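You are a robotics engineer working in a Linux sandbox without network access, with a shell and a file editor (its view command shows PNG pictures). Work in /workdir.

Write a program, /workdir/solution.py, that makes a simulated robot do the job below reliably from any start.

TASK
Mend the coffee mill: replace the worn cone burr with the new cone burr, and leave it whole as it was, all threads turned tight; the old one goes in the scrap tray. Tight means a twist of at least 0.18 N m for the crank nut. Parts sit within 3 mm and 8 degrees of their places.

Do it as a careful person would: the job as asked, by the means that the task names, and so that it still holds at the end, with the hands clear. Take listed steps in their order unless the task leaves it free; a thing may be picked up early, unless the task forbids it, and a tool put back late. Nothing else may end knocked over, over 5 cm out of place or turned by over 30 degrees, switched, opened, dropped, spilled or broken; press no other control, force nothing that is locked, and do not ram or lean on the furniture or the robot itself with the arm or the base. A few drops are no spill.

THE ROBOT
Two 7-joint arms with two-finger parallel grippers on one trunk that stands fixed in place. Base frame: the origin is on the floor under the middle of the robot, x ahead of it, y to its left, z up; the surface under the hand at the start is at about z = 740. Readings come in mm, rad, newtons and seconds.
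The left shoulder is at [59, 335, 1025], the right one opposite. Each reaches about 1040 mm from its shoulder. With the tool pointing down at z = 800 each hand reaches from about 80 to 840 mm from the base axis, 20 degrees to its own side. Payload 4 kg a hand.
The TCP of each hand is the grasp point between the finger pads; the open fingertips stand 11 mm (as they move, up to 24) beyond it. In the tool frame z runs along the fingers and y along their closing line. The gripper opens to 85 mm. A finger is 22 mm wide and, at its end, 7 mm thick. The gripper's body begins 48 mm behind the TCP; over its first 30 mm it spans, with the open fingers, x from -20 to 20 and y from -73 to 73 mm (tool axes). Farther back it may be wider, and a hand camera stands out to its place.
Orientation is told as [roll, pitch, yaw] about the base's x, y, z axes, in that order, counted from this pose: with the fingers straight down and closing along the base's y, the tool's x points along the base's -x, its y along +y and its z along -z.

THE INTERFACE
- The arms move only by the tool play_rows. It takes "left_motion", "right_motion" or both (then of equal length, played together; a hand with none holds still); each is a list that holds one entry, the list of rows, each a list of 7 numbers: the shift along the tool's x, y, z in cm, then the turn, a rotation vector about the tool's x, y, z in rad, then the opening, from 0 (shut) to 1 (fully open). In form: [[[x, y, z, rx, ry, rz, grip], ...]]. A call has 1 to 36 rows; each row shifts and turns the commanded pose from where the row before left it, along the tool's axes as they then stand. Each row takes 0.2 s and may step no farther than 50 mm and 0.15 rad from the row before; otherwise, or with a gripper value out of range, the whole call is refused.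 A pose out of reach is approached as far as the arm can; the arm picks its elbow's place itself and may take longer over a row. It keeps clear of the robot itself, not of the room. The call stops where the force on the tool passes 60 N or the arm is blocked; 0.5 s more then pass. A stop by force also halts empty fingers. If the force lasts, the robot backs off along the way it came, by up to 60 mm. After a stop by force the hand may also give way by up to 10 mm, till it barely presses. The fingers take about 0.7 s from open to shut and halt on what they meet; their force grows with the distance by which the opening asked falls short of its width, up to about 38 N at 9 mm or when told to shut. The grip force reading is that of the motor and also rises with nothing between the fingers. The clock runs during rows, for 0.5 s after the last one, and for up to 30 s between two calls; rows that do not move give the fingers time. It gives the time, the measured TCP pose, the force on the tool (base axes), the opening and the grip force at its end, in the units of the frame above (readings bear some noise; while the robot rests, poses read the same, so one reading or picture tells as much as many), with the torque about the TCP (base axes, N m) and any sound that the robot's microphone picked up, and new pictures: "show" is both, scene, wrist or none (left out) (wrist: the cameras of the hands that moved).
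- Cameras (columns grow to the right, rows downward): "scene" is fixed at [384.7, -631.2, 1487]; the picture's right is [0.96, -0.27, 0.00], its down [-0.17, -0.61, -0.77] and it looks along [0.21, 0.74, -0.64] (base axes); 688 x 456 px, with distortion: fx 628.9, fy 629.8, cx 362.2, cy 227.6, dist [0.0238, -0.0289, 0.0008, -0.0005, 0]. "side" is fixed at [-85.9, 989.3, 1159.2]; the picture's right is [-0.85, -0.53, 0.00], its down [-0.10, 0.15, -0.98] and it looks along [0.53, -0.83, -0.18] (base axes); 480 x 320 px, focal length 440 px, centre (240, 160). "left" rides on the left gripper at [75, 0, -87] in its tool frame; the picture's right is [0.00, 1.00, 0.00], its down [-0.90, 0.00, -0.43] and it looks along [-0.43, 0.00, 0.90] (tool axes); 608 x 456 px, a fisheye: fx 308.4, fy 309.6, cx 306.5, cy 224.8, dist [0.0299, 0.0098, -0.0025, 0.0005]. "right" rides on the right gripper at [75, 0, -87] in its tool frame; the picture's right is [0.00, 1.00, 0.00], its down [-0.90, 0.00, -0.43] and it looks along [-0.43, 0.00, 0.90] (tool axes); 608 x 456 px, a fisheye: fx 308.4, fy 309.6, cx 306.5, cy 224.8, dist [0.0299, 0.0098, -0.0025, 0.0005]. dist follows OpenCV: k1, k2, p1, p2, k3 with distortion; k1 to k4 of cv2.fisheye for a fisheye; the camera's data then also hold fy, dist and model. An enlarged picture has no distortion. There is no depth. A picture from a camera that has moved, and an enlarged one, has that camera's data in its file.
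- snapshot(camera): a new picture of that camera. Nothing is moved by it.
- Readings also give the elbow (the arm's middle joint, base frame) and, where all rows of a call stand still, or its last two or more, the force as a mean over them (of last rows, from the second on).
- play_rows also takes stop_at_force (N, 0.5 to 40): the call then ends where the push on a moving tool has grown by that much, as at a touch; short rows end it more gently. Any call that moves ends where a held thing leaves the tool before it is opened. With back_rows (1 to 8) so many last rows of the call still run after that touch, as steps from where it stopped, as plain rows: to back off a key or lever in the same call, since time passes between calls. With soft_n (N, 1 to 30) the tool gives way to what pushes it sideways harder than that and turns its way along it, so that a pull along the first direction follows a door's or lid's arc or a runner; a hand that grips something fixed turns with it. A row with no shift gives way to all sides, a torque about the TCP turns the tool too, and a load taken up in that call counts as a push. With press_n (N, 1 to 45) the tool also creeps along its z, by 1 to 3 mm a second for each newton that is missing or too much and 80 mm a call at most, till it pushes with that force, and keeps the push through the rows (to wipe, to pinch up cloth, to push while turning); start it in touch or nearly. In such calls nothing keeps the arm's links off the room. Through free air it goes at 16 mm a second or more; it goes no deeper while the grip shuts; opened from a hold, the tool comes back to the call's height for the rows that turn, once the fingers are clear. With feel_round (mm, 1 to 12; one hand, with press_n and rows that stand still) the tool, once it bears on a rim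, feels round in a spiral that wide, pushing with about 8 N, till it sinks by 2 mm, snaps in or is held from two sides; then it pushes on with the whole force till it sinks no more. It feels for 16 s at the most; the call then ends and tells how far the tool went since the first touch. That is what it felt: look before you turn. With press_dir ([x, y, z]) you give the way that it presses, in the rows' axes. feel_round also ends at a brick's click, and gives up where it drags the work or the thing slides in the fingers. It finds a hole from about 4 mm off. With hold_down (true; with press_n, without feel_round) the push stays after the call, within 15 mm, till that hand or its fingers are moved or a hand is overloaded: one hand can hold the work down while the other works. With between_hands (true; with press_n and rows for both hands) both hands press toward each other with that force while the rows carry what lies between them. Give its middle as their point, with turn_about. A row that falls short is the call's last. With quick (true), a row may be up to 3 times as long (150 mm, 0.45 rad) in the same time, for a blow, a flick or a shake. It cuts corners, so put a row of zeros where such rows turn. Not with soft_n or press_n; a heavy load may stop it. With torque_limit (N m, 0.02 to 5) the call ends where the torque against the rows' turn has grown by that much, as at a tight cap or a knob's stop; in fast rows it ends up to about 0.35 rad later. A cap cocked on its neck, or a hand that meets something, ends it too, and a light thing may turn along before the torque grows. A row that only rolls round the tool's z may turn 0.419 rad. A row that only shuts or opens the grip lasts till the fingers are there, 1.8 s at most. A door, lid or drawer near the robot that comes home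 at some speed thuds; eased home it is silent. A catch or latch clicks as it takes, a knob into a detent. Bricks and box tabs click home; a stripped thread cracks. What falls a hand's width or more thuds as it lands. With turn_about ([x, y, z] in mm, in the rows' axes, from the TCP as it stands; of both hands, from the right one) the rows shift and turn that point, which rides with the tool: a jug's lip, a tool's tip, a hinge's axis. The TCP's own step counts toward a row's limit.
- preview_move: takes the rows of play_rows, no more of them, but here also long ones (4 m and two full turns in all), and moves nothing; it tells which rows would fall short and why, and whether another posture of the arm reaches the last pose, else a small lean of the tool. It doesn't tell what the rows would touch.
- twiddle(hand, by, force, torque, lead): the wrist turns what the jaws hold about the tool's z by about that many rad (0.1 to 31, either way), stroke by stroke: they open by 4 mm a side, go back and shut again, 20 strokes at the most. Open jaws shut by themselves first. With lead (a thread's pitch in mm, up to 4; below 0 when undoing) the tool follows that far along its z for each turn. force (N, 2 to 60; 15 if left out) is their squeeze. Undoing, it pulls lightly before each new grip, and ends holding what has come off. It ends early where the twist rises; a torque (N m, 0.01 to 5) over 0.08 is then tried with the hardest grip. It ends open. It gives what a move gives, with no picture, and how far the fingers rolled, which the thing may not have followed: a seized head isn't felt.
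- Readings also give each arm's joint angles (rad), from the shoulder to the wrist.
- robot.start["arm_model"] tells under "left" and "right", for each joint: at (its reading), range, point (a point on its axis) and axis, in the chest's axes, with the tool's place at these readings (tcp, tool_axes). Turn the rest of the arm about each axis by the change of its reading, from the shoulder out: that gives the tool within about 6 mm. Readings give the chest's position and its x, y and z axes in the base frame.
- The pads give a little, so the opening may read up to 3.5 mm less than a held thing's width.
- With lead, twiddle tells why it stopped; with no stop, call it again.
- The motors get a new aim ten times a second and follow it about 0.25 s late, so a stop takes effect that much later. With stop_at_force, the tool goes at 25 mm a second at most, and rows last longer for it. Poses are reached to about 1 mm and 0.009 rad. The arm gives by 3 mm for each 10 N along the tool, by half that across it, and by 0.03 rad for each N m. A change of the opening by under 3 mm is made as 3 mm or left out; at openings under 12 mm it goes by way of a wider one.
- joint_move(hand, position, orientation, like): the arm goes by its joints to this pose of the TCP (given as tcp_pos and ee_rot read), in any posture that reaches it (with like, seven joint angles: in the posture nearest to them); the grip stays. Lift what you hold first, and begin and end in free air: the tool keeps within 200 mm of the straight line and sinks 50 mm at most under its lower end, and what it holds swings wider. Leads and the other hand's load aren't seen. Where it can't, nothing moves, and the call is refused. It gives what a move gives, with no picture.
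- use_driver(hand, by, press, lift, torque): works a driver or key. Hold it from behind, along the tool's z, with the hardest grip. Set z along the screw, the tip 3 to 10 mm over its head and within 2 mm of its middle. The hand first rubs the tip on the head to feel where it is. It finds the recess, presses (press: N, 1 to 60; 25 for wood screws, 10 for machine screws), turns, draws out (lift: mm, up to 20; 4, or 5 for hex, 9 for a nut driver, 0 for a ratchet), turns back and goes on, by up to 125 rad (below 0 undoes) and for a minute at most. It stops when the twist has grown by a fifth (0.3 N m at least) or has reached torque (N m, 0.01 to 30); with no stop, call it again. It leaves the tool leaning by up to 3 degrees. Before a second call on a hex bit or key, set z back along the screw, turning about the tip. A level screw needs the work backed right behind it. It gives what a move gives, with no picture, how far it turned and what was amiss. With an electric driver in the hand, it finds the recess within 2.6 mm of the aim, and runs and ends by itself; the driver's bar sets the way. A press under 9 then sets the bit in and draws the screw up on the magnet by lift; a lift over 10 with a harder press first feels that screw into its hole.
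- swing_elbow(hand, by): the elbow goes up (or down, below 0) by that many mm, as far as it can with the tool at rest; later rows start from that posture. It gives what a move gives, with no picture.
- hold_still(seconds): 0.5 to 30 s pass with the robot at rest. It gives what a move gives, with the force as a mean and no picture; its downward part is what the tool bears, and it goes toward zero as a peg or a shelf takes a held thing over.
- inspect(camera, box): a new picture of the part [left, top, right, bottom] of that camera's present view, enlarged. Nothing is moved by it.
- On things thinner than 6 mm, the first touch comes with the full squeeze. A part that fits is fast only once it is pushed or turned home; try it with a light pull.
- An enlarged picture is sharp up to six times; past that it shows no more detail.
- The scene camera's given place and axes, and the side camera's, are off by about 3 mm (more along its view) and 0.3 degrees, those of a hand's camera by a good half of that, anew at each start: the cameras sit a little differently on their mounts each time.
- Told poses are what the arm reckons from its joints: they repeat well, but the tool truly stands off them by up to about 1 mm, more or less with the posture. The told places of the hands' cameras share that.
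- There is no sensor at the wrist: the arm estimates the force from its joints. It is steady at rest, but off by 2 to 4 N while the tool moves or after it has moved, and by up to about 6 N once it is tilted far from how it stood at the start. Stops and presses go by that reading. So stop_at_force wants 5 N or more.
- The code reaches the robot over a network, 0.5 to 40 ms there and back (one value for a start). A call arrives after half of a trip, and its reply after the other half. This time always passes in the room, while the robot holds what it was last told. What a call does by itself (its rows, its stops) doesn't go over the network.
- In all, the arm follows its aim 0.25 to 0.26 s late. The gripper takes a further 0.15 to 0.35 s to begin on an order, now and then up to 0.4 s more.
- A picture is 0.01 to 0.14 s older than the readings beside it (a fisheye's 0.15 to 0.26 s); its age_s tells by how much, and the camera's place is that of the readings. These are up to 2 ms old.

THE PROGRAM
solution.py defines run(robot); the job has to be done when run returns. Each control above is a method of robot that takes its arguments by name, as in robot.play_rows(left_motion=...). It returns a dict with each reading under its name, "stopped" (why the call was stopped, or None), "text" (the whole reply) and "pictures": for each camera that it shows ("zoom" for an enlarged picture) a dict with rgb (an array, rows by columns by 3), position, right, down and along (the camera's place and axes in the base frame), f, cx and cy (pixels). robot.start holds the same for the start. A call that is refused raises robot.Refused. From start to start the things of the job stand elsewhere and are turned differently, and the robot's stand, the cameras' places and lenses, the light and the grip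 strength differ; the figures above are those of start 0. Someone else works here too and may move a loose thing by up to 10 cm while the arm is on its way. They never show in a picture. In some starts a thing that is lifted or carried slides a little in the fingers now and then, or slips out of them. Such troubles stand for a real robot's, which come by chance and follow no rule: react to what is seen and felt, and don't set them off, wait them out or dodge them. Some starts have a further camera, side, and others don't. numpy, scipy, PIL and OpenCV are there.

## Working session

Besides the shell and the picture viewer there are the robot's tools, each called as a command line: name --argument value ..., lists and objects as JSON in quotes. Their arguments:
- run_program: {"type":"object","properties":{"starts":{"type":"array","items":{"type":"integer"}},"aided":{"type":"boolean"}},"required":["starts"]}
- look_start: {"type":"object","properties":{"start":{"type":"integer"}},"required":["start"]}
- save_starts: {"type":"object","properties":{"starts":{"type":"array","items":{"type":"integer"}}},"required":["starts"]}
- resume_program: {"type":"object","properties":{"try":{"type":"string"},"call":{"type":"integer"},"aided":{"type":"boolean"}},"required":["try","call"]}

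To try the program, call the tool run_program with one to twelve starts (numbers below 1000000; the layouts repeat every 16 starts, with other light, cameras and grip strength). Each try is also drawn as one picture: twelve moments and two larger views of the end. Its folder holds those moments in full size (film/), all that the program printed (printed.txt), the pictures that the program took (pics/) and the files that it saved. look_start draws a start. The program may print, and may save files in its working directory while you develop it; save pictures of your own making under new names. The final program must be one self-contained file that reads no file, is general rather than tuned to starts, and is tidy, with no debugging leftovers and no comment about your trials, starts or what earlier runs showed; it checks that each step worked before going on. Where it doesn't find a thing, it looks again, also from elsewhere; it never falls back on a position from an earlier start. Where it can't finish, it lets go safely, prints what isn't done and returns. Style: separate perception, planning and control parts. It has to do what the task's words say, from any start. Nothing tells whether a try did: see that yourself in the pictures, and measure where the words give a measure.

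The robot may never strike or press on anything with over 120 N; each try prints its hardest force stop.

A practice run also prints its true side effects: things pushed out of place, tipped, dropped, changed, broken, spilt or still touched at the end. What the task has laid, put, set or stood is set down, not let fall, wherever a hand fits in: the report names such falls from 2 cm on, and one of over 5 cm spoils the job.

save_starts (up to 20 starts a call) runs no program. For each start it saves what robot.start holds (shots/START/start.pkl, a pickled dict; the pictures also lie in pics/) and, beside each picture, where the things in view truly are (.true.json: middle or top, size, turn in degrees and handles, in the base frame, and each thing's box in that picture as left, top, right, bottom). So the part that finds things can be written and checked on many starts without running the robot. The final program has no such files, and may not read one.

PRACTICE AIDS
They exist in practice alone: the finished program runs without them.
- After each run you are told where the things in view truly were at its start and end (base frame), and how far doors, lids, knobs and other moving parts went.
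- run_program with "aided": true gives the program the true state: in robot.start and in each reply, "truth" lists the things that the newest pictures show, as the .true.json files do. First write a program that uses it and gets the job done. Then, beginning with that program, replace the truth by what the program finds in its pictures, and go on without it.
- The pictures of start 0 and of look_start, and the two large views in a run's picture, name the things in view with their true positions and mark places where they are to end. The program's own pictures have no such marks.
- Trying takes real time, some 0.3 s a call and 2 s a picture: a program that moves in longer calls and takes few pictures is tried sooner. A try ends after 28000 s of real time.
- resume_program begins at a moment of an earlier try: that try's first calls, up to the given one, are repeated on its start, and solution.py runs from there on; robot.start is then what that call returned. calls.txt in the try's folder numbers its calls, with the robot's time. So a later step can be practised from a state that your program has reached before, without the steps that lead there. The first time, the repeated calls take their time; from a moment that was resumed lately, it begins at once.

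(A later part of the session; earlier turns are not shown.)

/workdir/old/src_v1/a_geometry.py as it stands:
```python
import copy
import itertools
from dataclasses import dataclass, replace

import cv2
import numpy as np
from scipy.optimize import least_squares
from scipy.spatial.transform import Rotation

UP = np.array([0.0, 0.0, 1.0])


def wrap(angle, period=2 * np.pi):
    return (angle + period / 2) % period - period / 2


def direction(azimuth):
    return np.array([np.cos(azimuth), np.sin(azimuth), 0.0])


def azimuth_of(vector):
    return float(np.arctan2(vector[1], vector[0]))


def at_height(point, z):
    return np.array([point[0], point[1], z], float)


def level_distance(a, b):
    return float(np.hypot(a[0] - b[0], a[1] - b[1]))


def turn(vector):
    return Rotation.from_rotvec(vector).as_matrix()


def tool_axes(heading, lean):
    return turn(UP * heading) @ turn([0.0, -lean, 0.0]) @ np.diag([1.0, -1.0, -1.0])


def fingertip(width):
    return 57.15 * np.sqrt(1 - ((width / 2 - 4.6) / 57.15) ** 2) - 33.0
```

```bash
cd /workdir && ls && wc -l src/* dev/spy.py && tail -30 runs/025_start0/log.txt && cat runs/025_start0/printed.txt
```

```text
__pycache__
dev
old
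pics
runs
shots
solution.py
src
start0
   53 src/a_geometry.py
  172 src/b_edges.py
  120 src/c_parts.py
   74 src/d_perception.py
  113 src/e_planning.py
  166 src/f_control.py
  474 src/g_job.py
   34 dev/spy.py
 1206 total
93 426s turn crank 223.50 0.22 0.17  <T 458 -89 z740 y-137 t0>
99 437s mill [678.08 28.78 739.21] 18.27 0.96 0.82  <T 678 29 z740 y-72 t0>
101 439s shaft [678.08 27.94 739.10] 0.97 1.00  <T 678 29 z740 y-72 t0>
105 445s grip hopper 19.20 37.10 [-0.14 0.01 0.08]  <T 678 29 z826 y-72 t0>
107 450s measure hopper [677.15 27.63 913.54] 0.71 0.62  <T 677 28 z915 y-72 t0>
108 450s turn hopper 108.47 0.48 0.33  <T 677 28 z915 y-72 t0>
108 450s hold hopper [0.02 -0.01 -0.55] 0.23  <T 677 28 z915 y-72 t0>
108 450s parking hopper [386.00 -28.00 739.10] -1.20 258.30  <T 677 28 z915 y-72 t0>
111 458s lowered hopper -0.25 [2.00 1.10 0.50]  <T 677 28 z915 y-72 t0>
114 460s measure hopper [385.77 -28.11 739.10] 0.77 0.64  <T 386 -28 z740 y-114 t0>
115 460s turn hopper 65.89 0.85 0.47  <T 386 -28 z740 y-114 t0>
121 471s mill [677.99 28.82 739.43] 18.25 0.96 0.84  <T 678 29 z740 y-72 t0>
123 473s shaft [678.20 29.02 739.10] 0.96 1.00  <T 678 29 z740 y-72 t0>
127 480s grip ring burr 56.00 37.50 [0.53 -0.57 0.24]  <T 678 29 z806 y-72 t0>
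129 485s measure ring burr [677.84 29.24 913.19] 0.89 0.97  <T 677 30 z914 y-71 t0>
129 485s hold ring burr [0.47 0.01 -0.71] 0.00  <T 677 30 z914 y-71 t0>
129 485s parking ring burr [554.00 -136.00 739.10] -0.80 218.68  <T 677 30 z914 y-71 t0>
132 492s lowered ring burr -0.30 [1.30 0.40 -2.80]  <T 677 30 z914 y-71 t0>
135 495s measure ring burr [554.18 -136.66 739.10] 0.96 0.97  <T 554 -136 z740 y-91 t0>
138 501s tray [516.00 56.00 739.10] 0.96 2.86 
143 507s mill [678.15 28.97 739.31] 18.28 0.97 0.97  <T 678 29 z740 y-72 t0>
145 508s shaft [678.26 28.36 739.10] 0.94 1.00  <T 678 29 z740 y-72 t0>
149 514s grip worn cone burr 16.00 37.90 [0.07 0.06 0.36]  <T 678 29 z806 y-72 t0>
151 520s measure worn cone burr [677.69 28.45 912.94] 0.67 0.95 1.65  <T 677 29 z914 y-72 t0>
151 520s hold worn cone burr [0.43 -0.17 -0.44] 0.00  <T 677 29 z914 y-72 t0>
153 522s tray [518.00 54.00 739.10] 0.47 1.82 
153 522s tray [560.00 114.00 739.10] 0.43 0.99 
153 522s tray [580.00 142.00 739.10] 0.42 0.99 
153 522s setback worn cone burr the scrap tray is not where it was  <T 515 57 z914 y-77 t0>
153 522s end 
Not done: still holding
```

```bash
cd /workdir && cat src/a_geometry.py src/b_edges.py src/c_parts.py
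```

```text
import copy
import itertools
from dataclasses import dataclass, replace
from typing import NamedTuple

import cv2
import numpy as np
from scipy.optimize import least_squares
from scipy.spatial.transform import Rotation

UP = np.array([0.0, 0.0, 1.0])


def wrap(angle, period=2 * np.pi):
    return (angle + period / 2) % period - period / 2


def direction(azimuth):
    return np.array([np.cos(azimuth), np.sin(azimuth), 0.0])


def azimuth_of(vector):
    return float(np.arctan2(vector[1], vector[0]))


def at_height(point, z):
    return np.array([point[0], point[1], z], float)


def level_distance(a, b):
    return float(np.hypot(a[0] - b[0], a[1] - b[1]))


def turn(vector):
    return Rotation.from_rotvec(vector).as_matrix()


class Attitude(NamedTuple):
    """How a hand is turned: where its camera side faces, how far its fingers lean that way, how it rolls sideways."""
    heading: float
    lean: float
    roll: float = 0.0

    @classmethod
    def of(cls, axes, near_heading):
        heading = near_heading + wrap(azimuth_of(axes[:, 1]) + np.pi / 2 - near_heading)
        return cls(heading, float(np.arctan2(axes[2, 0], -axes[2, 2])), float(-np.arcsin(axes[2, 1])))

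    @property
    def axes(self):
        return (turn(UP * self.heading) @ turn([self.roll, 0.0, 0.0]) @ turn([0.0, -self.lean, 0.0])
                @ np.diag([1.0, -1.0, -1.0]))


class Pose:
    """Where a part stands: the middle of its foot, its turn about the vertical, its tilt (a rotation vector)."""

    def __init__(self, foot, yaw=0.0, tilt=(0.0, 0.0, 0.0), quality=0.0):
        self.foot, self.yaw, self.tilt = np.array(foot, float), yaw, np.array(tilt, float)
        self.quality = quality

    @property
    def axes(self):
        return turn(self.tilt) @ turn(UP * self.yaw)

    def place(self, points):
        return self.foot + np.asarray(points, float) @ self.axes.T


class Outline:
    """The edges of a part: circles (radius, height) and straight lines (two ends).

    A silhouette is matched to the outermost edge near it, any other outline to the strongest."""

    def __init__(self, circles=(), lines=(), silhouette=False):
        self.circles, self.silhouette = circles, silhouette
        points, tangents = [], []
        angles = np.linspace(0, 2 * np.pi, 120, endpoint=False)
        outward = np.stack([np.cos(angles), np.sin(angles), 0 * angles], -1)
        for radius, height in circles:
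            points.append(outward * radius + UP * height)
            tangents.append(np.cross(UP, outward))
        for first, last in lines:
            along = np.subtract(last, first)
            points.append(np.linspace(first, last, 40))
            tangents.append(np.tile(along / np.linalg.norm(along), (40, 1)))
        self.points, self.tangents = np.concatenate(points), np.concatenate(tangents)

    def placed(self, pose):
        axes = pose.axes
        return pose.foot + self.points @ axes.T, self.tangents @ axes.T


class View:
    """A picture with its camera model."""

    def __init__(self, picture):
        self.rgb = picture["rgb"].astype(np.float32)
        self.smooth = cv2.GaussianBlur(self.rgb, (0, 0), 1.0)
        self.axes = np.array([picture["right"], picture["down"], picture["along"]], float)
        self.origin = np.array(picture["position"], float)
        self.focal = np.array([picture["f"], picture.get("fy", picture["f"])])
        self.middle = np.array([picture["cx"], picture["cy"]])
        self.fisheye = picture["dist"] if picture.get("model") == "fisheye" else None

    def in_frame(self, origin, axes):
        view = copy.copy(self)
        view.origin, view.axes = axes.T @ (self.origin - origin), self.axes @ axes
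        return view

    def project(self, points):
        local = (np.asarray(points, float) - self.origin) @ self.axes.T
        if self.fisheye is None:
            return local[..., :2] / local[..., 2:] * self.focal + self.middle
        radius = np.maximum(np.hypot(local[..., 0], local[..., 1]), 1e-9)
        angle = np.arctan2(radius, local[..., 2])
        bent = angle * np.polyval([*self.fisheye[::-1], 1.0], angle ** 2)
        return local[..., :2] * (bent / radius)[..., None] * self.focal + self.middle

    def pixel_size(self, point):
        return np.linalg.norm(point - self.origin) / self.focal[0]

    def sample(self, points, image=None, border=cv2.BORDER_REPLICATE):
        """The colours at a two-dimensional array of points."""
        pixels = self.project(points).astype(np.float32)
        image = self.smooth if image is None else image
        return cv2.remap(image, pixels[..., 0], pixels[..., 1], cv2.INTER_LINEAR, borderMode=border)

    def plan(self, centre, cells, cell):
        """A level plane through centre, 2 * cells + 1 cells wide; columns run along x, rows along y."""
        blur = 0.4 * cell / self.pixel_size(centre)
        image = cv2.GaussianBlur(self.rgb, (0, 0), blur) if blur > 0.5 else self.rgb
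        return self.sample(level_grid(centre, cells, cell), image)


def level_grid(centre, cells, cell):
    steps = np.arange(-cells, cells + 1) * cell
    return np.stack(np.broadcast_arrays(centre[0] + steps[None, :], centre[1] + steps[:, None], centre[2]), -1)


def edge_directions(image, faint=3.0):
    """Each pixel's edge direction as a doubled-angle vector, about 1 long on a clear edge."""
    image = cv2.GaussianBlur(image, (0, 0), 0.8)
    gx, gy = cv2.Sobel(image, cv2.CV_32F, 1, 0) / 8, cv2.Sobel(image, cv2.CV_32F, 0, 1) / 8
    xx, yy, xy = (gx * gx).sum(-1), (gy * gy).sum(-1), (gx * gy).sum(-1)
    return np.stack([xx - yy, 2 * xy], -1) / (xx + yy + faint ** 2)[..., None]


def search_level(view, outline, centre, reach, cell, yaws=(0.0,), count=1):
    """The best poses of an upright part whose foot is level with centre and within reach of it."""
    span = int(round(reach / cell))
    half = int(np.linalg.norm(outline.points[:, :2], axis=1).max() / cell) + 3
    layers = {height: edge_directions(view.plan(centre + UP * height, half + span, cell))
              for height in np.unique(outline.points[:, 2])}
    scores = np.zeros((len(yaws), 2 * span + 1, 2 * span + 1))
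    for score, yaw in zip(scores, yaws):
        points, tangents = outline.placed(Pose((0, 0, 0), yaw))
        columns, rows = np.round(points[:, :2].T / cell).astype(int) + half
        doubled = 2 * np.arctan2(tangents[:, 1], tangents[:, 0])
        wanted = -np.stack([np.cos(doubled), np.sin(doubled)], -1) / len(points)
        for height, edges in layers.items():
            pattern, mine = np.zeros((2 * half + 1, 2 * half + 1, 2), np.float32), outline.points[:, 2] == height
            np.add.at(pattern, (rows[mine], columns[mine]), wanted[mine])
            score += cv2.matchTemplate(edges, cv2.GaussianBlur(pattern, (0, 0), 0.55), cv2.TM_CCORR)
    grid, found = level_grid(centre, span, cell), []
    for _ in range(count):
        layer, row, column = np.unravel_index(scores.argmax(), scores.shape)
        found.append(Pose(grid[row, column], float(yaws[layer]), quality=float(scores.max())))
        scores[:, np.linalg.norm(grid - grid[row, column], axis=-1) < 8 * cell] = -1
    return found


def search_poses(view, outline, poses, slack):
    """The one of poses at which the outline lies best on the picture's edges, give or take slack mm."""
    points, tangents = (np.array(item) for item in zip(*(outline.placed(pose) for pose in poses)))
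    pixels = max(slack / view.pixel_size(points.mean((0, 1))), 1.0)
    edges = edge_directions(cv2.GaussianBlur(view.rgb, (0, 0), 0.6 * pixels), 3.0 / pixels)
    run = view.project(points + 0.1 * tangents) - view.project(points)
    doubled = 2 * np.arctan2(run[..., 1], run[..., 0])
    seen = view.sample(points, edges, cv2.BORDER_CONSTANT)
    scores = -(seen[..., 0] * np.cos(doubled) + seen[..., 1] * np.sin(doubled)).mean(1)
    best = poses[int(scores.argmax())]
    return Pose(best.foot, best.yaw, best.tilt, float(scores.max()))


def fit_outline(view, outline, pose, free="xy", windows=(0.9, 0.45, 0.3)):
    """Lays the outline onto the picture's edges. free names what may change: x, y, z, w (yaw), a and b (tilt).

    The quality is the share of the outline that lies on an edge."""
    chosen = ["xyzwab".index(letter) for letter in free]
    state = np.array([*pose.foot, pose.yaw, *pose.tilt[:2]])
    scale = max(1.0, view.pixel_size(pose.foot) / 0.2)

    def pose_of(values):
        state[chosen] = values
        return Pose(state[:3], state[3], (state[4], state[5], 0.0))

    def misses(values, rays):
        points, tangents = outline.placed(pose_of(values))
        across = np.cross(rays, tangents)
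        return ((points - view.origin) * across).sum(-1) / np.linalg.norm(across, axis=-1) / scale

    for window in windows:
        pose = pose_of(state[chosen])
        points, tangents = outline.placed(pose)
        normals = np.cross(tangents, view.origin - points)
        normals /= np.linalg.norm(normals, axis=-1, keepdims=True)
        steps = np.linspace(-window, window, 25) * scale
        profiles = view.sample(points[:, None] + normals[:, None] * steps[None, :, None])
        slopes = np.linalg.norm(np.gradient(profiles, steps, axis=1), axis=-1)
        peaks = slopes.argmax(1)
        if outline.silhouette:
            crests = (slopes > np.roll(slopes, 1, 1)) & (slopes >= np.roll(slopes, -1, 1))
            peaks = (np.arange(len(steps)) * (crests & (slopes > 0.3 * slopes.max(1, keepdims=True)))).argmax(1)
        clear = (peaks > 0) & (peaks < len(steps) - 1) & (slopes.max(1) * view.pixel_size(pose.foot) > 1.5)
        if clear.sum() < 12:
            return pose
        rays = points + normals * steps[peaks][:, None] - view.origin
        result = least_squares(lambda values: misses(values, rays)[clear], state[chosen],
                               loss="cauchy", f_scale=window / 4, x_scale=np.array([1, 1, 1, 0.03, 0.03, 0.03])[chosen])
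        state[chosen] = result.x
    pose = pose_of(state[chosen])
    pose.quality = float((np.abs(result.fun) < 0.15).sum() / len(points))
    return pose


def rectangle(half_x, half_y, height, corner=8.0):
    a, b = half_x - corner, half_y - corner
    return [((half_x, -b, height), (half_x, b, height)), ((a, half_y, height), (-a, half_y, height)),
            ((-half_x, b, height), (-half_x, -b, height)), ((-a, -half_y, height), (a, -half_y, height))]


def strip(first, last, half_width, height):
    return [((first, -half_width, height), (last, -half_width, height)),
            ((last, half_width, height), (first, half_width, height))]


def box(xs, ys, zs):
    return np.array(list(itertools.product(xs, ys, zs)), float)


def turned(*profile, at=0.0):
    """The points of a convex solid of revolution with this profile of (radius, height)."""
    ring = np.array([direction(angle) for angle in np.linspace(0, 2 * np.pi, 24, endpoint=False)])
    return np.concatenate([ring * radius + (at, 0.0, height) for radius, height in profile])


BENCH = 740.0
PLATE_TOP = 75.0
SHAFT_TOP = 164.0
TRAY_FLOOR = 4.0
LEAN = 0.66


class Grip(NamedTuple):
    """How to take a part that rests turned by tilt about its own x: across width, fingertips depth under point."""
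    tilt: float
    point: tuple
    depth: float
    width: float


@dataclass(frozen=True, eq=False)
class Part:
    name: str
    seat: float
    solid: list
    grips: list
    outline: Outline
    field: float = 22.0
    match: float = 0.5
    lean: float = LEAN
    bar: Outline = None
    period: float = 0.0

    @property
    def grip(self):
        return self.grips[0]

    @property
    def points(self):
        return np.concatenate(self.solid)

    @property
    def middle(self):
        return (self.points.min(0) + self.points.max(0)) / 2

    @property
    def radius(self):
        return np.ptp(self.points[:, 0]) / 2

    @property
    def face(self):
        return self.outline.points[:, 2].max()


NUT = Part("crank nut", 154, [turned((13, 0), (13, 14.5), (8, 17.7), (2, 19))],
           [Grip(0.0, (0, 0, 8), 4.5, 26)],
           Outline([(12.7, 14.5)]), match=0.15, lean=0.0)
CRANK = Part("crank", 144, [turned((11, 0), (11, 10)), box((0, 90), (-7, 7), (0, 7)),
                            turned((6, 8), (11, 15), (13, 23), (11.5, 31), (7, 38), at=82)],
             [Grip(0.0, (82, 0, 23), 11, 26)],
             Outline([(5.42, 10), (10.32, 10), (11.08, 9.3)]),
             bar=Outline(lines=strip(16, 62, 7.0, 8), silhouette=True), period=2 * np.pi)
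HOPPER = Part("hopper", 86, [turned((25, 0), (25, 8)), turned((25, 8), (45, 40)), turned((10, 38), (10, 58))],
              [Grip(0.0, (0, 0, 50), 7.5, 20)],
              Outline([(5.84, 58), (9.17, 58), (9.93, 57.3), (44.7, 40)]), field=52, match=0.4,
              bar=Outline(lines=strip(14, 41, 5.0, 38) + strip(-41, -14, 5.0, 38), silhouette=True), period=np.pi)
RING = Part("ring burr", 66, [turned((28, 0), (28, 28))],
            [Grip(0.0, (0, 0, 20), 8, 56)],
            Outline([(20.15, 28), (27.08, 28), (28.08, 27.2)]), field=34)
WORN = Part("worn cone burr", 66, [turned((17, 0), (17, 2), (8, 26)), turned((8, 26), (8, 39), (7, 40))],
            [Grip(0.0, (0, 0, 34), 6, 16)],
            Outline([(4.39, 40), (7.09, 40)]), match=0.7)
NEW = replace(WORN, name="new cone burr")


def resting(part, spot, yaw, tilt=0.0):
    """The pose of a part that rests with its middle over spot, turned by tilt about its own x."""
    pose = Pose((0, 0, 0), yaw, direction(yaw) * tilt)
    pose.foot = spot - at_height(pose.place(part.middle), pose.place(part.points)[:, 2].min())
    return pose


MILL_SOLID = [box((-68, 68), (-68, 68), (0, 10)), box((-62, 62), (-62, 62), (0, PLATE_TOP)),
              turned((4, 0), (4, SHAFT_TOP))]
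TRAY_SOLID = ([box((-50, 50), (-42, 42), (0, TRAY_FLOOR))]
              + [box((-50, 50), (side * 39, side * 42), (0, 20)) for side in (1, -1)]
              + [box((side * 47, side * 50), (-42, 42), (0, 20)) for side in (1, -1)])
CRANK_WHOLE = Outline([(10.6, 9)], strip(16, 66, 7.0, 6))
SHAFT = Outline([(3.02, SHAFT_TOP), (3.98, SHAFT_TOP - 1)])
HOPPER_RIM = Outline([(45, 126)], silhouette=True)
MILL_WITH_HOPPER = Outline([(45, 126)], rectangle(62.1, 62.1, PLATE_TOP), silhouette=True)
MILL_BARE = Outline([(30, PLATE_TOP)], rectangle(62.1, 62.1, PLATE_TOP), silhouette=True)
TRAY = Outline(lines=rectangle(50, 42.5, 20))
OPEN_PADS = Outline(lines=[((x0, side * y0, z0), (x1, side * y1, z1)) for side in (1, -1)
                           for x0, y0, z0, x1, y1, z1 in [(-11, 43.05, -24, -11, 43.05, 5),
                                                          (-7, 42.6, 10.65, 5, 42.6, 10.65),
                                                          (11, 44.6, -24, 11, 44.6, 5),
                                                          (11, 49.8, -24, 11, 49.8, -2),
                                                          (11, 45.3, -26, 11, 49.0, -26)]])


class Setback(Exception):
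    """A step did not work."""
```

```bash
cd /workdir && cat src/d_perception.py src/e_planning.py src/f_control.py
```

```text
def redness(view, pose, radius, height):
    """Red over green along a circle on a part."""
    points, _ = Outline([(radius, height)]).placed(pose)
    red, green, _ = np.median(view.sample(points[None])[0], axis=0)
    return red / max(green, 1.0)


def has_colour_of(view, part, pose):
    """Tells the rusty burr from the bright one, and the brass nut from other round things."""
    if part is NUT:
        return redness(view, pose, 9.0, 17.0) > 1.1
    return part not in (WORN, NEW) or (redness(view, pose, 5.7, 40.0) > 1.32) == (part is WORN)


def measure_turn(view, part, pose, expected=None):
    """The pose with the yaw at which the part's arm or bar lies."""
    yaws = np.arange(0, part.period, 0.015) if expected is None else expected + np.arange(-0.5, 0.5, 0.015)
    found = search_poses(view, part.bar, [Pose(pose.foot, yaw, pose.tilt) for yaw in yaws], 0.6)
    fitted = fit_outline(view, part.bar, found, "w", (0.9, 0.6))
    note("turn", part.name, np.degrees(fitted.yaw), found.quality, fitted.quality)
    return Pose(pose.foot, fitted.yaw, pose.tilt, found.quality)


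def measure_part(view, part, expected, reach, free="xy"):
    """The pose of an upright part within reach of the expected one, or None."""
    cell = max(0.5 if part is NUT else 0.25, view.pixel_size(expected.foot))
    found = search_level(view, part.outline, expected.foot, reach, cell)[0]
    windows = (1.0, 0.8) if part is NUT else (0.45, 0.3)
    pose = fit_outline(view, part.outline, Pose(found.foot, expected.yaw), free, windows)
    note("measure", part.name, pose.foot, found.quality, pose.quality, *([redness(view, pose, 9, 17)] if part is NUT else [redness(view, pose, 5.7, 40)] if part in (WORN, NEW) else []))
    if found.quality < 0.4 or pose.quality < part.match:
        return None
    return pose


def measure_shaft(view, expected, reach=10.0):
    """The foot of the mill from the tip of its shaft, or None."""
    found = search_level(view, SHAFT, expected, reach, 0.2)[0]
    pose = fit_outline(view, SHAFT, found, "xy", (0.4, 0.25))
    note("shaft", pose.foot, found.quality, pose.quality)
    return pose.foot if pose.quality > 0.55 else None


def measure_mill(view, outline, expected, reach):
    """The pose of the mill seen from straight above, or None."""
    found = search_level(view, outline, expected, reach, 1.0, np.radians(np.arange(0, 90, 1.5)))[0]
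    pose = fit_outline(view, outline, found, "xyzw", (1.5, 1.0, 0.5))
    note("mill", pose.foot, np.degrees(pose.yaw), found.quality, pose.quality)
    return pose if found.quality > 0.5 and pose.quality > 0.35 else None


def find_tray(view, centre, reach):
    """The pose of the red tray within reach of centre, or None."""
    for pose in search_level(view, TRAY, centre, reach, 2.0, np.radians(np.arange(0, 180, 4)), count=3):
        red, green, _ = np.median(view.plan(pose.foot + UP * TRAY_FLOOR, 8, 4.0), axis=(0, 1))
        note("tray", pose.foot, pose.quality, red / green)
        if pose.quality > 0.7 and red > 1.5 * green:
            return pose
    return None


def tint(colours):
    """Green against purple and red against blue, on a scale that shadows hardly change."""
    red, green, blue = np.moveaxis(np.log(colours + 4.0), -1, 0)
    return np.stack([green - (red + blue) / 2, (red - blue) / 2], -1)


def bare_bench(view, centre, cells, cell):
    """Which cells of the plan view show the bare working surface, taken to have the commonest colour."""
    image = view.sample(level_grid(centre, cells, cell), border=cv2.BORDER_CONSTANT)
    tints = tint(cv2.GaussianBlur(image, (0, 0), 0.7))
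    inner = (slice(cells * 2 // 3, -cells * 2 // 3),) * 2
    return np.linalg.norm(tints - np.median(tints[inner], axis=(0, 1)), axis=-1) < 0.06

WRIST = 309.5
ARM_SPAN = (310.0, 732.0)
TRUNK_CLEARANCE = 245.0


def fingertip(width):
    """How far beyond the TCP the fingers end at this opening."""
    return 57.15 * np.sqrt(1 - ((width / 2 - 4.6) / 57.15) ** 2) - 33.0


def lowest_corner(width, axes):
    return np.array([-11.0 * np.sign(round(axes[2, 0], 1)), 0.0, fingertip(width)])


def hand_shape(width):
    """Points on the outside of a hand that is open around this width, in the tool frame."""
    fingers = width / 2 + 8
    slices = [(fingertip(width), -11, 11, fingers + 8), (0, -12, 12, fingers + 18), (-20, -16, 16, fingers + 35),
              (-45, -20, 20, 73), (-75, -38, 38, 73), (-75, 65, 95, 25), (-120, -50, 50, 50), (-200, -55, 55, 55)]
    return np.array([(x, y, z) for z, back, front, half in slices for x in (back, front)
                     for y in np.linspace(-half, half, 9)])


def overreach(shoulder, tcp, attitude):
    """By how many mm the wrist would be too far from the shoulder, or too near to it or to the trunk."""
    wrist = tcp - WRIST * attitude.axes[:, 2]
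    span = np.linalg.norm(wrist - shoulder, axis=-1)
    return (np.maximum(ARM_SPAN[0] - span, 0) + np.maximum(span - ARM_SPAN[1], 0)
            + np.maximum(TRUNK_CLEARANCE - np.hypot(wrist[..., 0], wrist[..., 1]), 0))


def upright_ceiling(shoulder, point):
    """The highest place over point for the TCP with the tool straight down."""
    return shoulder[2] - WRIST + np.sqrt(max(ARM_SPAN[1] ** 2 - level_distance(shoulder, point) ** 2, 0.0))


@dataclass
class Hold:
    """How a part sits in the hand: its foot in the tool frame, the lean at which it is upright, its yaw to the hand."""
    part: Part
    width: float
    offset: np.ndarray
    lean: float
    twist: float

    @classmethod
    def planned(cls, part, pose, heading, grip=None, lean=None):
        grip, lean = grip or part.grip, part.lean if lean is None else lean
        axes = turn(pose.tilt) @ Attitude(heading, lean).axes
        tip = pose.axes @ grip.point - UP * grip.depth
        return cls(part, grip.width, lowest_corner(grip.width, axes) - axes.T @ tip, lean, pose.yaw - heading)

    def tool(self, pose):
        """The TCP and the attitude that bring the part to pose."""
        heading = pose.yaw - self.twist
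        axes = turn(pose.tilt) @ Attitude(heading, self.lean).axes
        return pose.foot - axes @ self.offset, Attitude.of(axes, heading)


class BenchMap:
    """How high things stand on the bench; whatever is neither bare bench nor known counts as tall."""

    CELL, CELLS, TALL = 4.0, 130, 130.0

    def __init__(self, view, level, shoulder, obstacles, harmless):
        self.centre, self.shoulder = np.array([450.0, 0.0, level]), shoulder
        self.grid = level_grid(self.centre, self.CELLS, self.CELL)
        bare = bare_bench(view, self.centre, self.CELLS, self.CELL)
        hidden = np.zeros(bare.shape, np.uint8)
        for piece in obstacles + harmless:
            shadow = view.origin + (piece - view.origin) * (view.origin[2] - level) / (view.origin[2] - piece[:, 2:])
            cv2.fillConvexPoly(hidden, cv2.convexHull(self.cells(shadow)), 1)
        self.tops = np.float32(~bare & (cv2.dilate(hidden, np.ones((5, 5))) == 0)) * self.TALL
        for piece in sorted(obstacles, key=lambda piece: piece[:, 2].max()):
            cv2.fillConvexPoly(self.tops, cv2.convexHull(self.cells(piece)), piece[:, 2].max() - level)
        self.room = cv2.distanceTransform(np.uint8(bare & (self.tops == 0)), cv2.DIST_L2, 5) * self.CELL

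    def cells(self, points):
        cells = np.round((points - self.centre)[..., :2] / self.CELL).astype(np.int32) + self.CELLS
        return np.clip(cells, 0, 2 * self.CELLS)

    def look_up(self, layer, points):
        cells = self.cells(points)
        return layer[cells[..., 1], cells[..., 0]]

    def awkwardness(self, hold, pose):
        """The cost of having the hand on a part at pose: things in its way, reach, wrist twist."""
        tcp, attitude = hold.tool(pose)
        shape = tcp[..., None, :] + hand_shape(hold.width) @ attitude.axes.T
        overlap = np.maximum(self.look_up(self.tops, shape) + self.centre[2] + 3 - shape[..., 2], 0)
        strain = sum(overreach(self.shoulder, tcp + UP * lift, attitude) for lift in (-15, 185))
        outward = np.arctan2(tcp[..., 1] - self.shoulder[1], tcp[..., 0] - self.shoulder[0])
        return 0.4 * overlap.sum(-1) + 100 * strain + 120 * wrap(attitude.heading - outward) ** 2

    def parking(self, holds, start, tilt=0.0):
        """A free place near start where a part can be set down with the first of holds and taken with the others."""
        part, choices = holds[0].part, []
        spots = self.grid[::3, ::3].reshape(-1, 3)
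        spots = spots[self.look_up(self.room, spots) > part.radius + 12]
        if not len(spots):
            raise Setback(f"there is no free place for the {part.name}")
        ways = start + (spots - start)[:, None] * np.linspace(0, 1, 16)[:, None]
        lengths = np.linalg.norm((spots - start)[:, :2], axis=-1)
        costs = (10 * np.maximum(part.radius + 40 - self.look_up(self.room, spots), 0)
                 + lengths * (0.5 + (self.look_up(self.tops, ways) > 0).mean(1)))
        for heading in np.arange(-2.4, 2.41, 0.2):
            poses = resting(part, spots, heading + holds[0].twist, tilt)
            total = costs + sum(self.awkwardness(hold, poses) for hold in holds) / len(holds)
            choices.append((total.min(), resting(part, spots[total.argmin()], poses.yaw, tilt)))
        cost, pose = min(choices, key=lambda choice: choice[0])
        note("parking", part.name, pose.foot, pose.yaw - holds[0].twist, cost)
        return pose

class Hand:
    """One arm, moved by the place of its TCP and its attitude."""

    POSTURES = {"left": [-0.2, 0.2, -0.65, 1.45, 0.1, 1.55, 2.7], "right": [-0.2, 0.3, -0.8, 1.4, 0.2, 1.55, 2.5]}

    def __init__(self, robot, side):
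        self.robot, self.side, self.reply = robot, side, robot.start
        self.shoulder = np.add(robot.start["chest position"], robot.start["arm_model"][side]["point"][1])
        self.opening, self.load = 85.0, 0.0
        self.adopt_upright()

    def read(self, key):
        return self.reply[f"{self.side}_{key}"]

    @property
    def tcp(self):
        return np.array(self.read("tcp_pos"), float)

    @property
    def axes(self):
        return Rotation.from_euler("xyz", self.read("ee_rot")).as_matrix() @ np.diag([-1.0, 1.0, -1.0])

    def outward(self, point):
        return azimuth_of(point - self.shoulder)

    def adopt(self):
        """Takes the measured pose as the commanded one, after the robot has changed that by itself."""
        self.aim, self.aim_axes = self.tcp, self.axes
        measured = Attitude.of(self.axes, self.attitude.heading)
        if np.abs(np.subtract(measured, self.attitude)).max() > 0.03:
            self.attitude = measured

    def adopt_upright(self):
        """As adopt, reading from the last joint how far round the upright hand is wound."""
        wound = self.read("joint angles")[6] * (-1 if self.side == "left" else 1)
        self.attitude = Attitude.of(self.axes, self.outward(self.tcp) + wound)
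        self.adopt()

    def unfold(self):
        """Brings an arm whose shoulder is turned backward into the usual posture."""
        if abs(self.read("joint angles")[0]) > 1.5:
            place = [430.0, float(np.sign(self.shoulder[1]) * 190), 1110.0]
            self.reply = self.robot.joint_move(hand=self.side, position=place, orientation=[0.0, 0.0, 0.0],
                                               like=self.POSTURES[self.side])
            self.adopt_upright()

    def play(self, rows, **options):
        self.reply = self.robot.play_rows(**{f"{self.side}_motion": [rows]}, **options)
        if "left the tool" in (self.reply["stopped"] or "") or self.read("opening") < self.load - 8:
            self.load = 0.0
            self.adopt()
            raise Setback("a part slipped out of the fingers")

    def still_rows(self, count):
        return [[0.0] * 6 + [self.opening / 85]] * count

    def travel(self, tcp, attitude, shares, **options):
        """Plays the straight way to a pose; tells whether the pose was reached."""
        start, first, place, axes = self.aim, np.array(self.attitude), self.aim, self.aim_axes
        for batch in np.array_split(shares, 1 + len(shares) // 34):
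            rows = []
            for share in batch:
                self.attitude = Attitude(*(first + (attitude - first) * share))
                next_place, next_axes = start + (tcp - start) * share, self.attitude.axes
                rotation = Rotation.from_matrix(axes.T @ next_axes).as_rotvec()
                rows.append([*map(float, axes.T @ (next_place - place) / 10), *map(float, rotation), self.opening / 85])
                place, axes = next_place, next_axes
            self.play(rows + self.still_rows(2), **options)
            if self.reply["stopped"] or "out of reach" in self.reply["text"]:
                if "as much as was asked" not in (self.reply["stopped"] or ""): note("short", tcp, self.tcp - tcp, extra(self.reply)[:150], self.read("joint angles"))
                self.adopt()
                return not self.reply["stopped"] and np.linalg.norm(self.tcp - tcp) < 3
        error = self.tcp - tcp
        if np.linalg.norm(error) > 3:
            note("blocked", tcp, error, extra(self.reply)[:150], self.read("wrist_force"))
            self.aim, self.aim_axes = tcp, axes
            return False
        self.aim = tcp + 0.6 * error
        self.aim_axes = turn(0.6 * Rotation.from_matrix(self.axes @ axes.T).as_rotvec()) @ axes
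        return True

    def move(self, tcp, attitude=None, opening=None):
        """A free move that starts and ends gently and leaves the hand at rest."""
        attitude = attitude or self.attitude
        self.opening = self.opening if opening is None else min(opening, 85.0)
        for _ in range(2):
            turning = np.linalg.norm(np.subtract(attitude, self.attitude))
            count = int(np.ceil(max(2, np.linalg.norm(tcp - self.aim) / 26, turning / 0.08)))
            if self.travel(tcp, attitude, (1 - np.cos(np.pi * np.arange(1, count + 1) / count)) / 2):
                return
            if self.reply["stopped"]:
                raise Setback(f"a move was stopped: {self.reply['stopped']}")
        raise Setback("a pose was not reached")

    def feel(self, tcp, force=7.0, step=5.0):
        """A slow straight move that ends at a touch; tells whether it went all the way."""
        count = int(np.ceil(max(1, np.linalg.norm(tcp - self.aim) / step)))
        return self.travel(tcp, self.attitude, np.arange(1, count + 1) / count, stop_at_force=force)

    def settle(self, tcp, attitude):
        """Comes down on tcp, again if need be, until the hand is exactly over it."""
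        for _ in range(4):
            self.move(tcp + UP * 3, attitude)
            self.move(tcp)
            if level_distance(self.tcp, tcp) < 0.6:
                return

    def grip(self, opening):
        self.opening, self.load = min(opening, 85.0), 0.0
        self.play(self.still_rows(1))

    def twiddle(self, **options):
        """Turns what is between the fingers; gives how far they rolled and why they stopped."""
        self.reply = self.robot.twiddle(hand=self.side, **options)
        self.adopt_upright()
        self.load = 0.0
        self.opening = 0.0 if self.read("gripper_force") > 10 else min(self.read("opening"), 85.0)
        note("twiddle", self.tcp, self.read("opening"), extra(self.reply))
        return self.reply["fingers rolled"], self.reply["stopped"] or ""


class Eye:
    """The camera on a hand."""

    def __init__(self, hand):
        self.hand, self.lens = hand, None

    def calibrate(self):
        """Finds where the camera sits on the hand from how the fully open pads appear."""
        picture = self.hand.robot.snapshot(camera=self.hand.side)["pictures"][self.hand.side]
        self.lens = View(picture).in_frame(self.hand.tcp, self.hand.axes)
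        shifts = [Pose(shift) for shift in itertools.product(np.arange(-7.0, 7.1), repeat=3)]
        pads = search_poses(self.lens, OPEN_PADS, shifts, 0.6)
        pads = fit_outline(self.lens, OPEN_PADS, pads, "xyz", (0.5, 0.4, 0.3))
        note("calibrate", pads.foot, pads.quality)
        if pads.quality > 0.7:
            self.lens.origin = self.lens.origin - pads.foot
        return pads.quality > 0.7

    def placed(self, picture):
        view = View(picture)
        view.origin = self.hand.tcp + self.hand.axes @ self.lens.origin
        return view

    def overview(self):
        return self.placed(self.hand.robot.snapshot(camera=self.hand.side)["pictures"][self.hand.side])

    def close_up(self, point, radius):
        local = self.hand.axes.T @ (point - self.hand.tcp)
        size = np.array(self.lens.rgb.shape[1::-1])
        half = np.clip(radius / self.lens.pixel_size(local), 50, size.min() / 2 - 1)
        middle = np.clip(self.lens.project(local), half, size - half)
        box = [int(value) for value in (*(middle - half), *(middle + half))]
        return self.placed(self.hand.robot.inspect(camera=self.hand.side, box=box)["pictures"]["zoom"])

    def locate(self, part, expected, reach, free="xy", any_turn=False, check_colour=False):
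        """The pose of an upright part within reach of the expected one, or None."""
        view = self.close_up(expected.foot + UP * part.face, part.field + reach)
        pose = measure_part(view, part, expected, reach, free)
        if pose and check_colour and not has_colour_of(view, part, pose):
            return None
        if pose and part.bar:
            view = self.close_up(pose.foot + UP * part.face, 70)
            pose = measure_turn(view, part, pose, None if any_turn else expected.yaw)
        return pose
```

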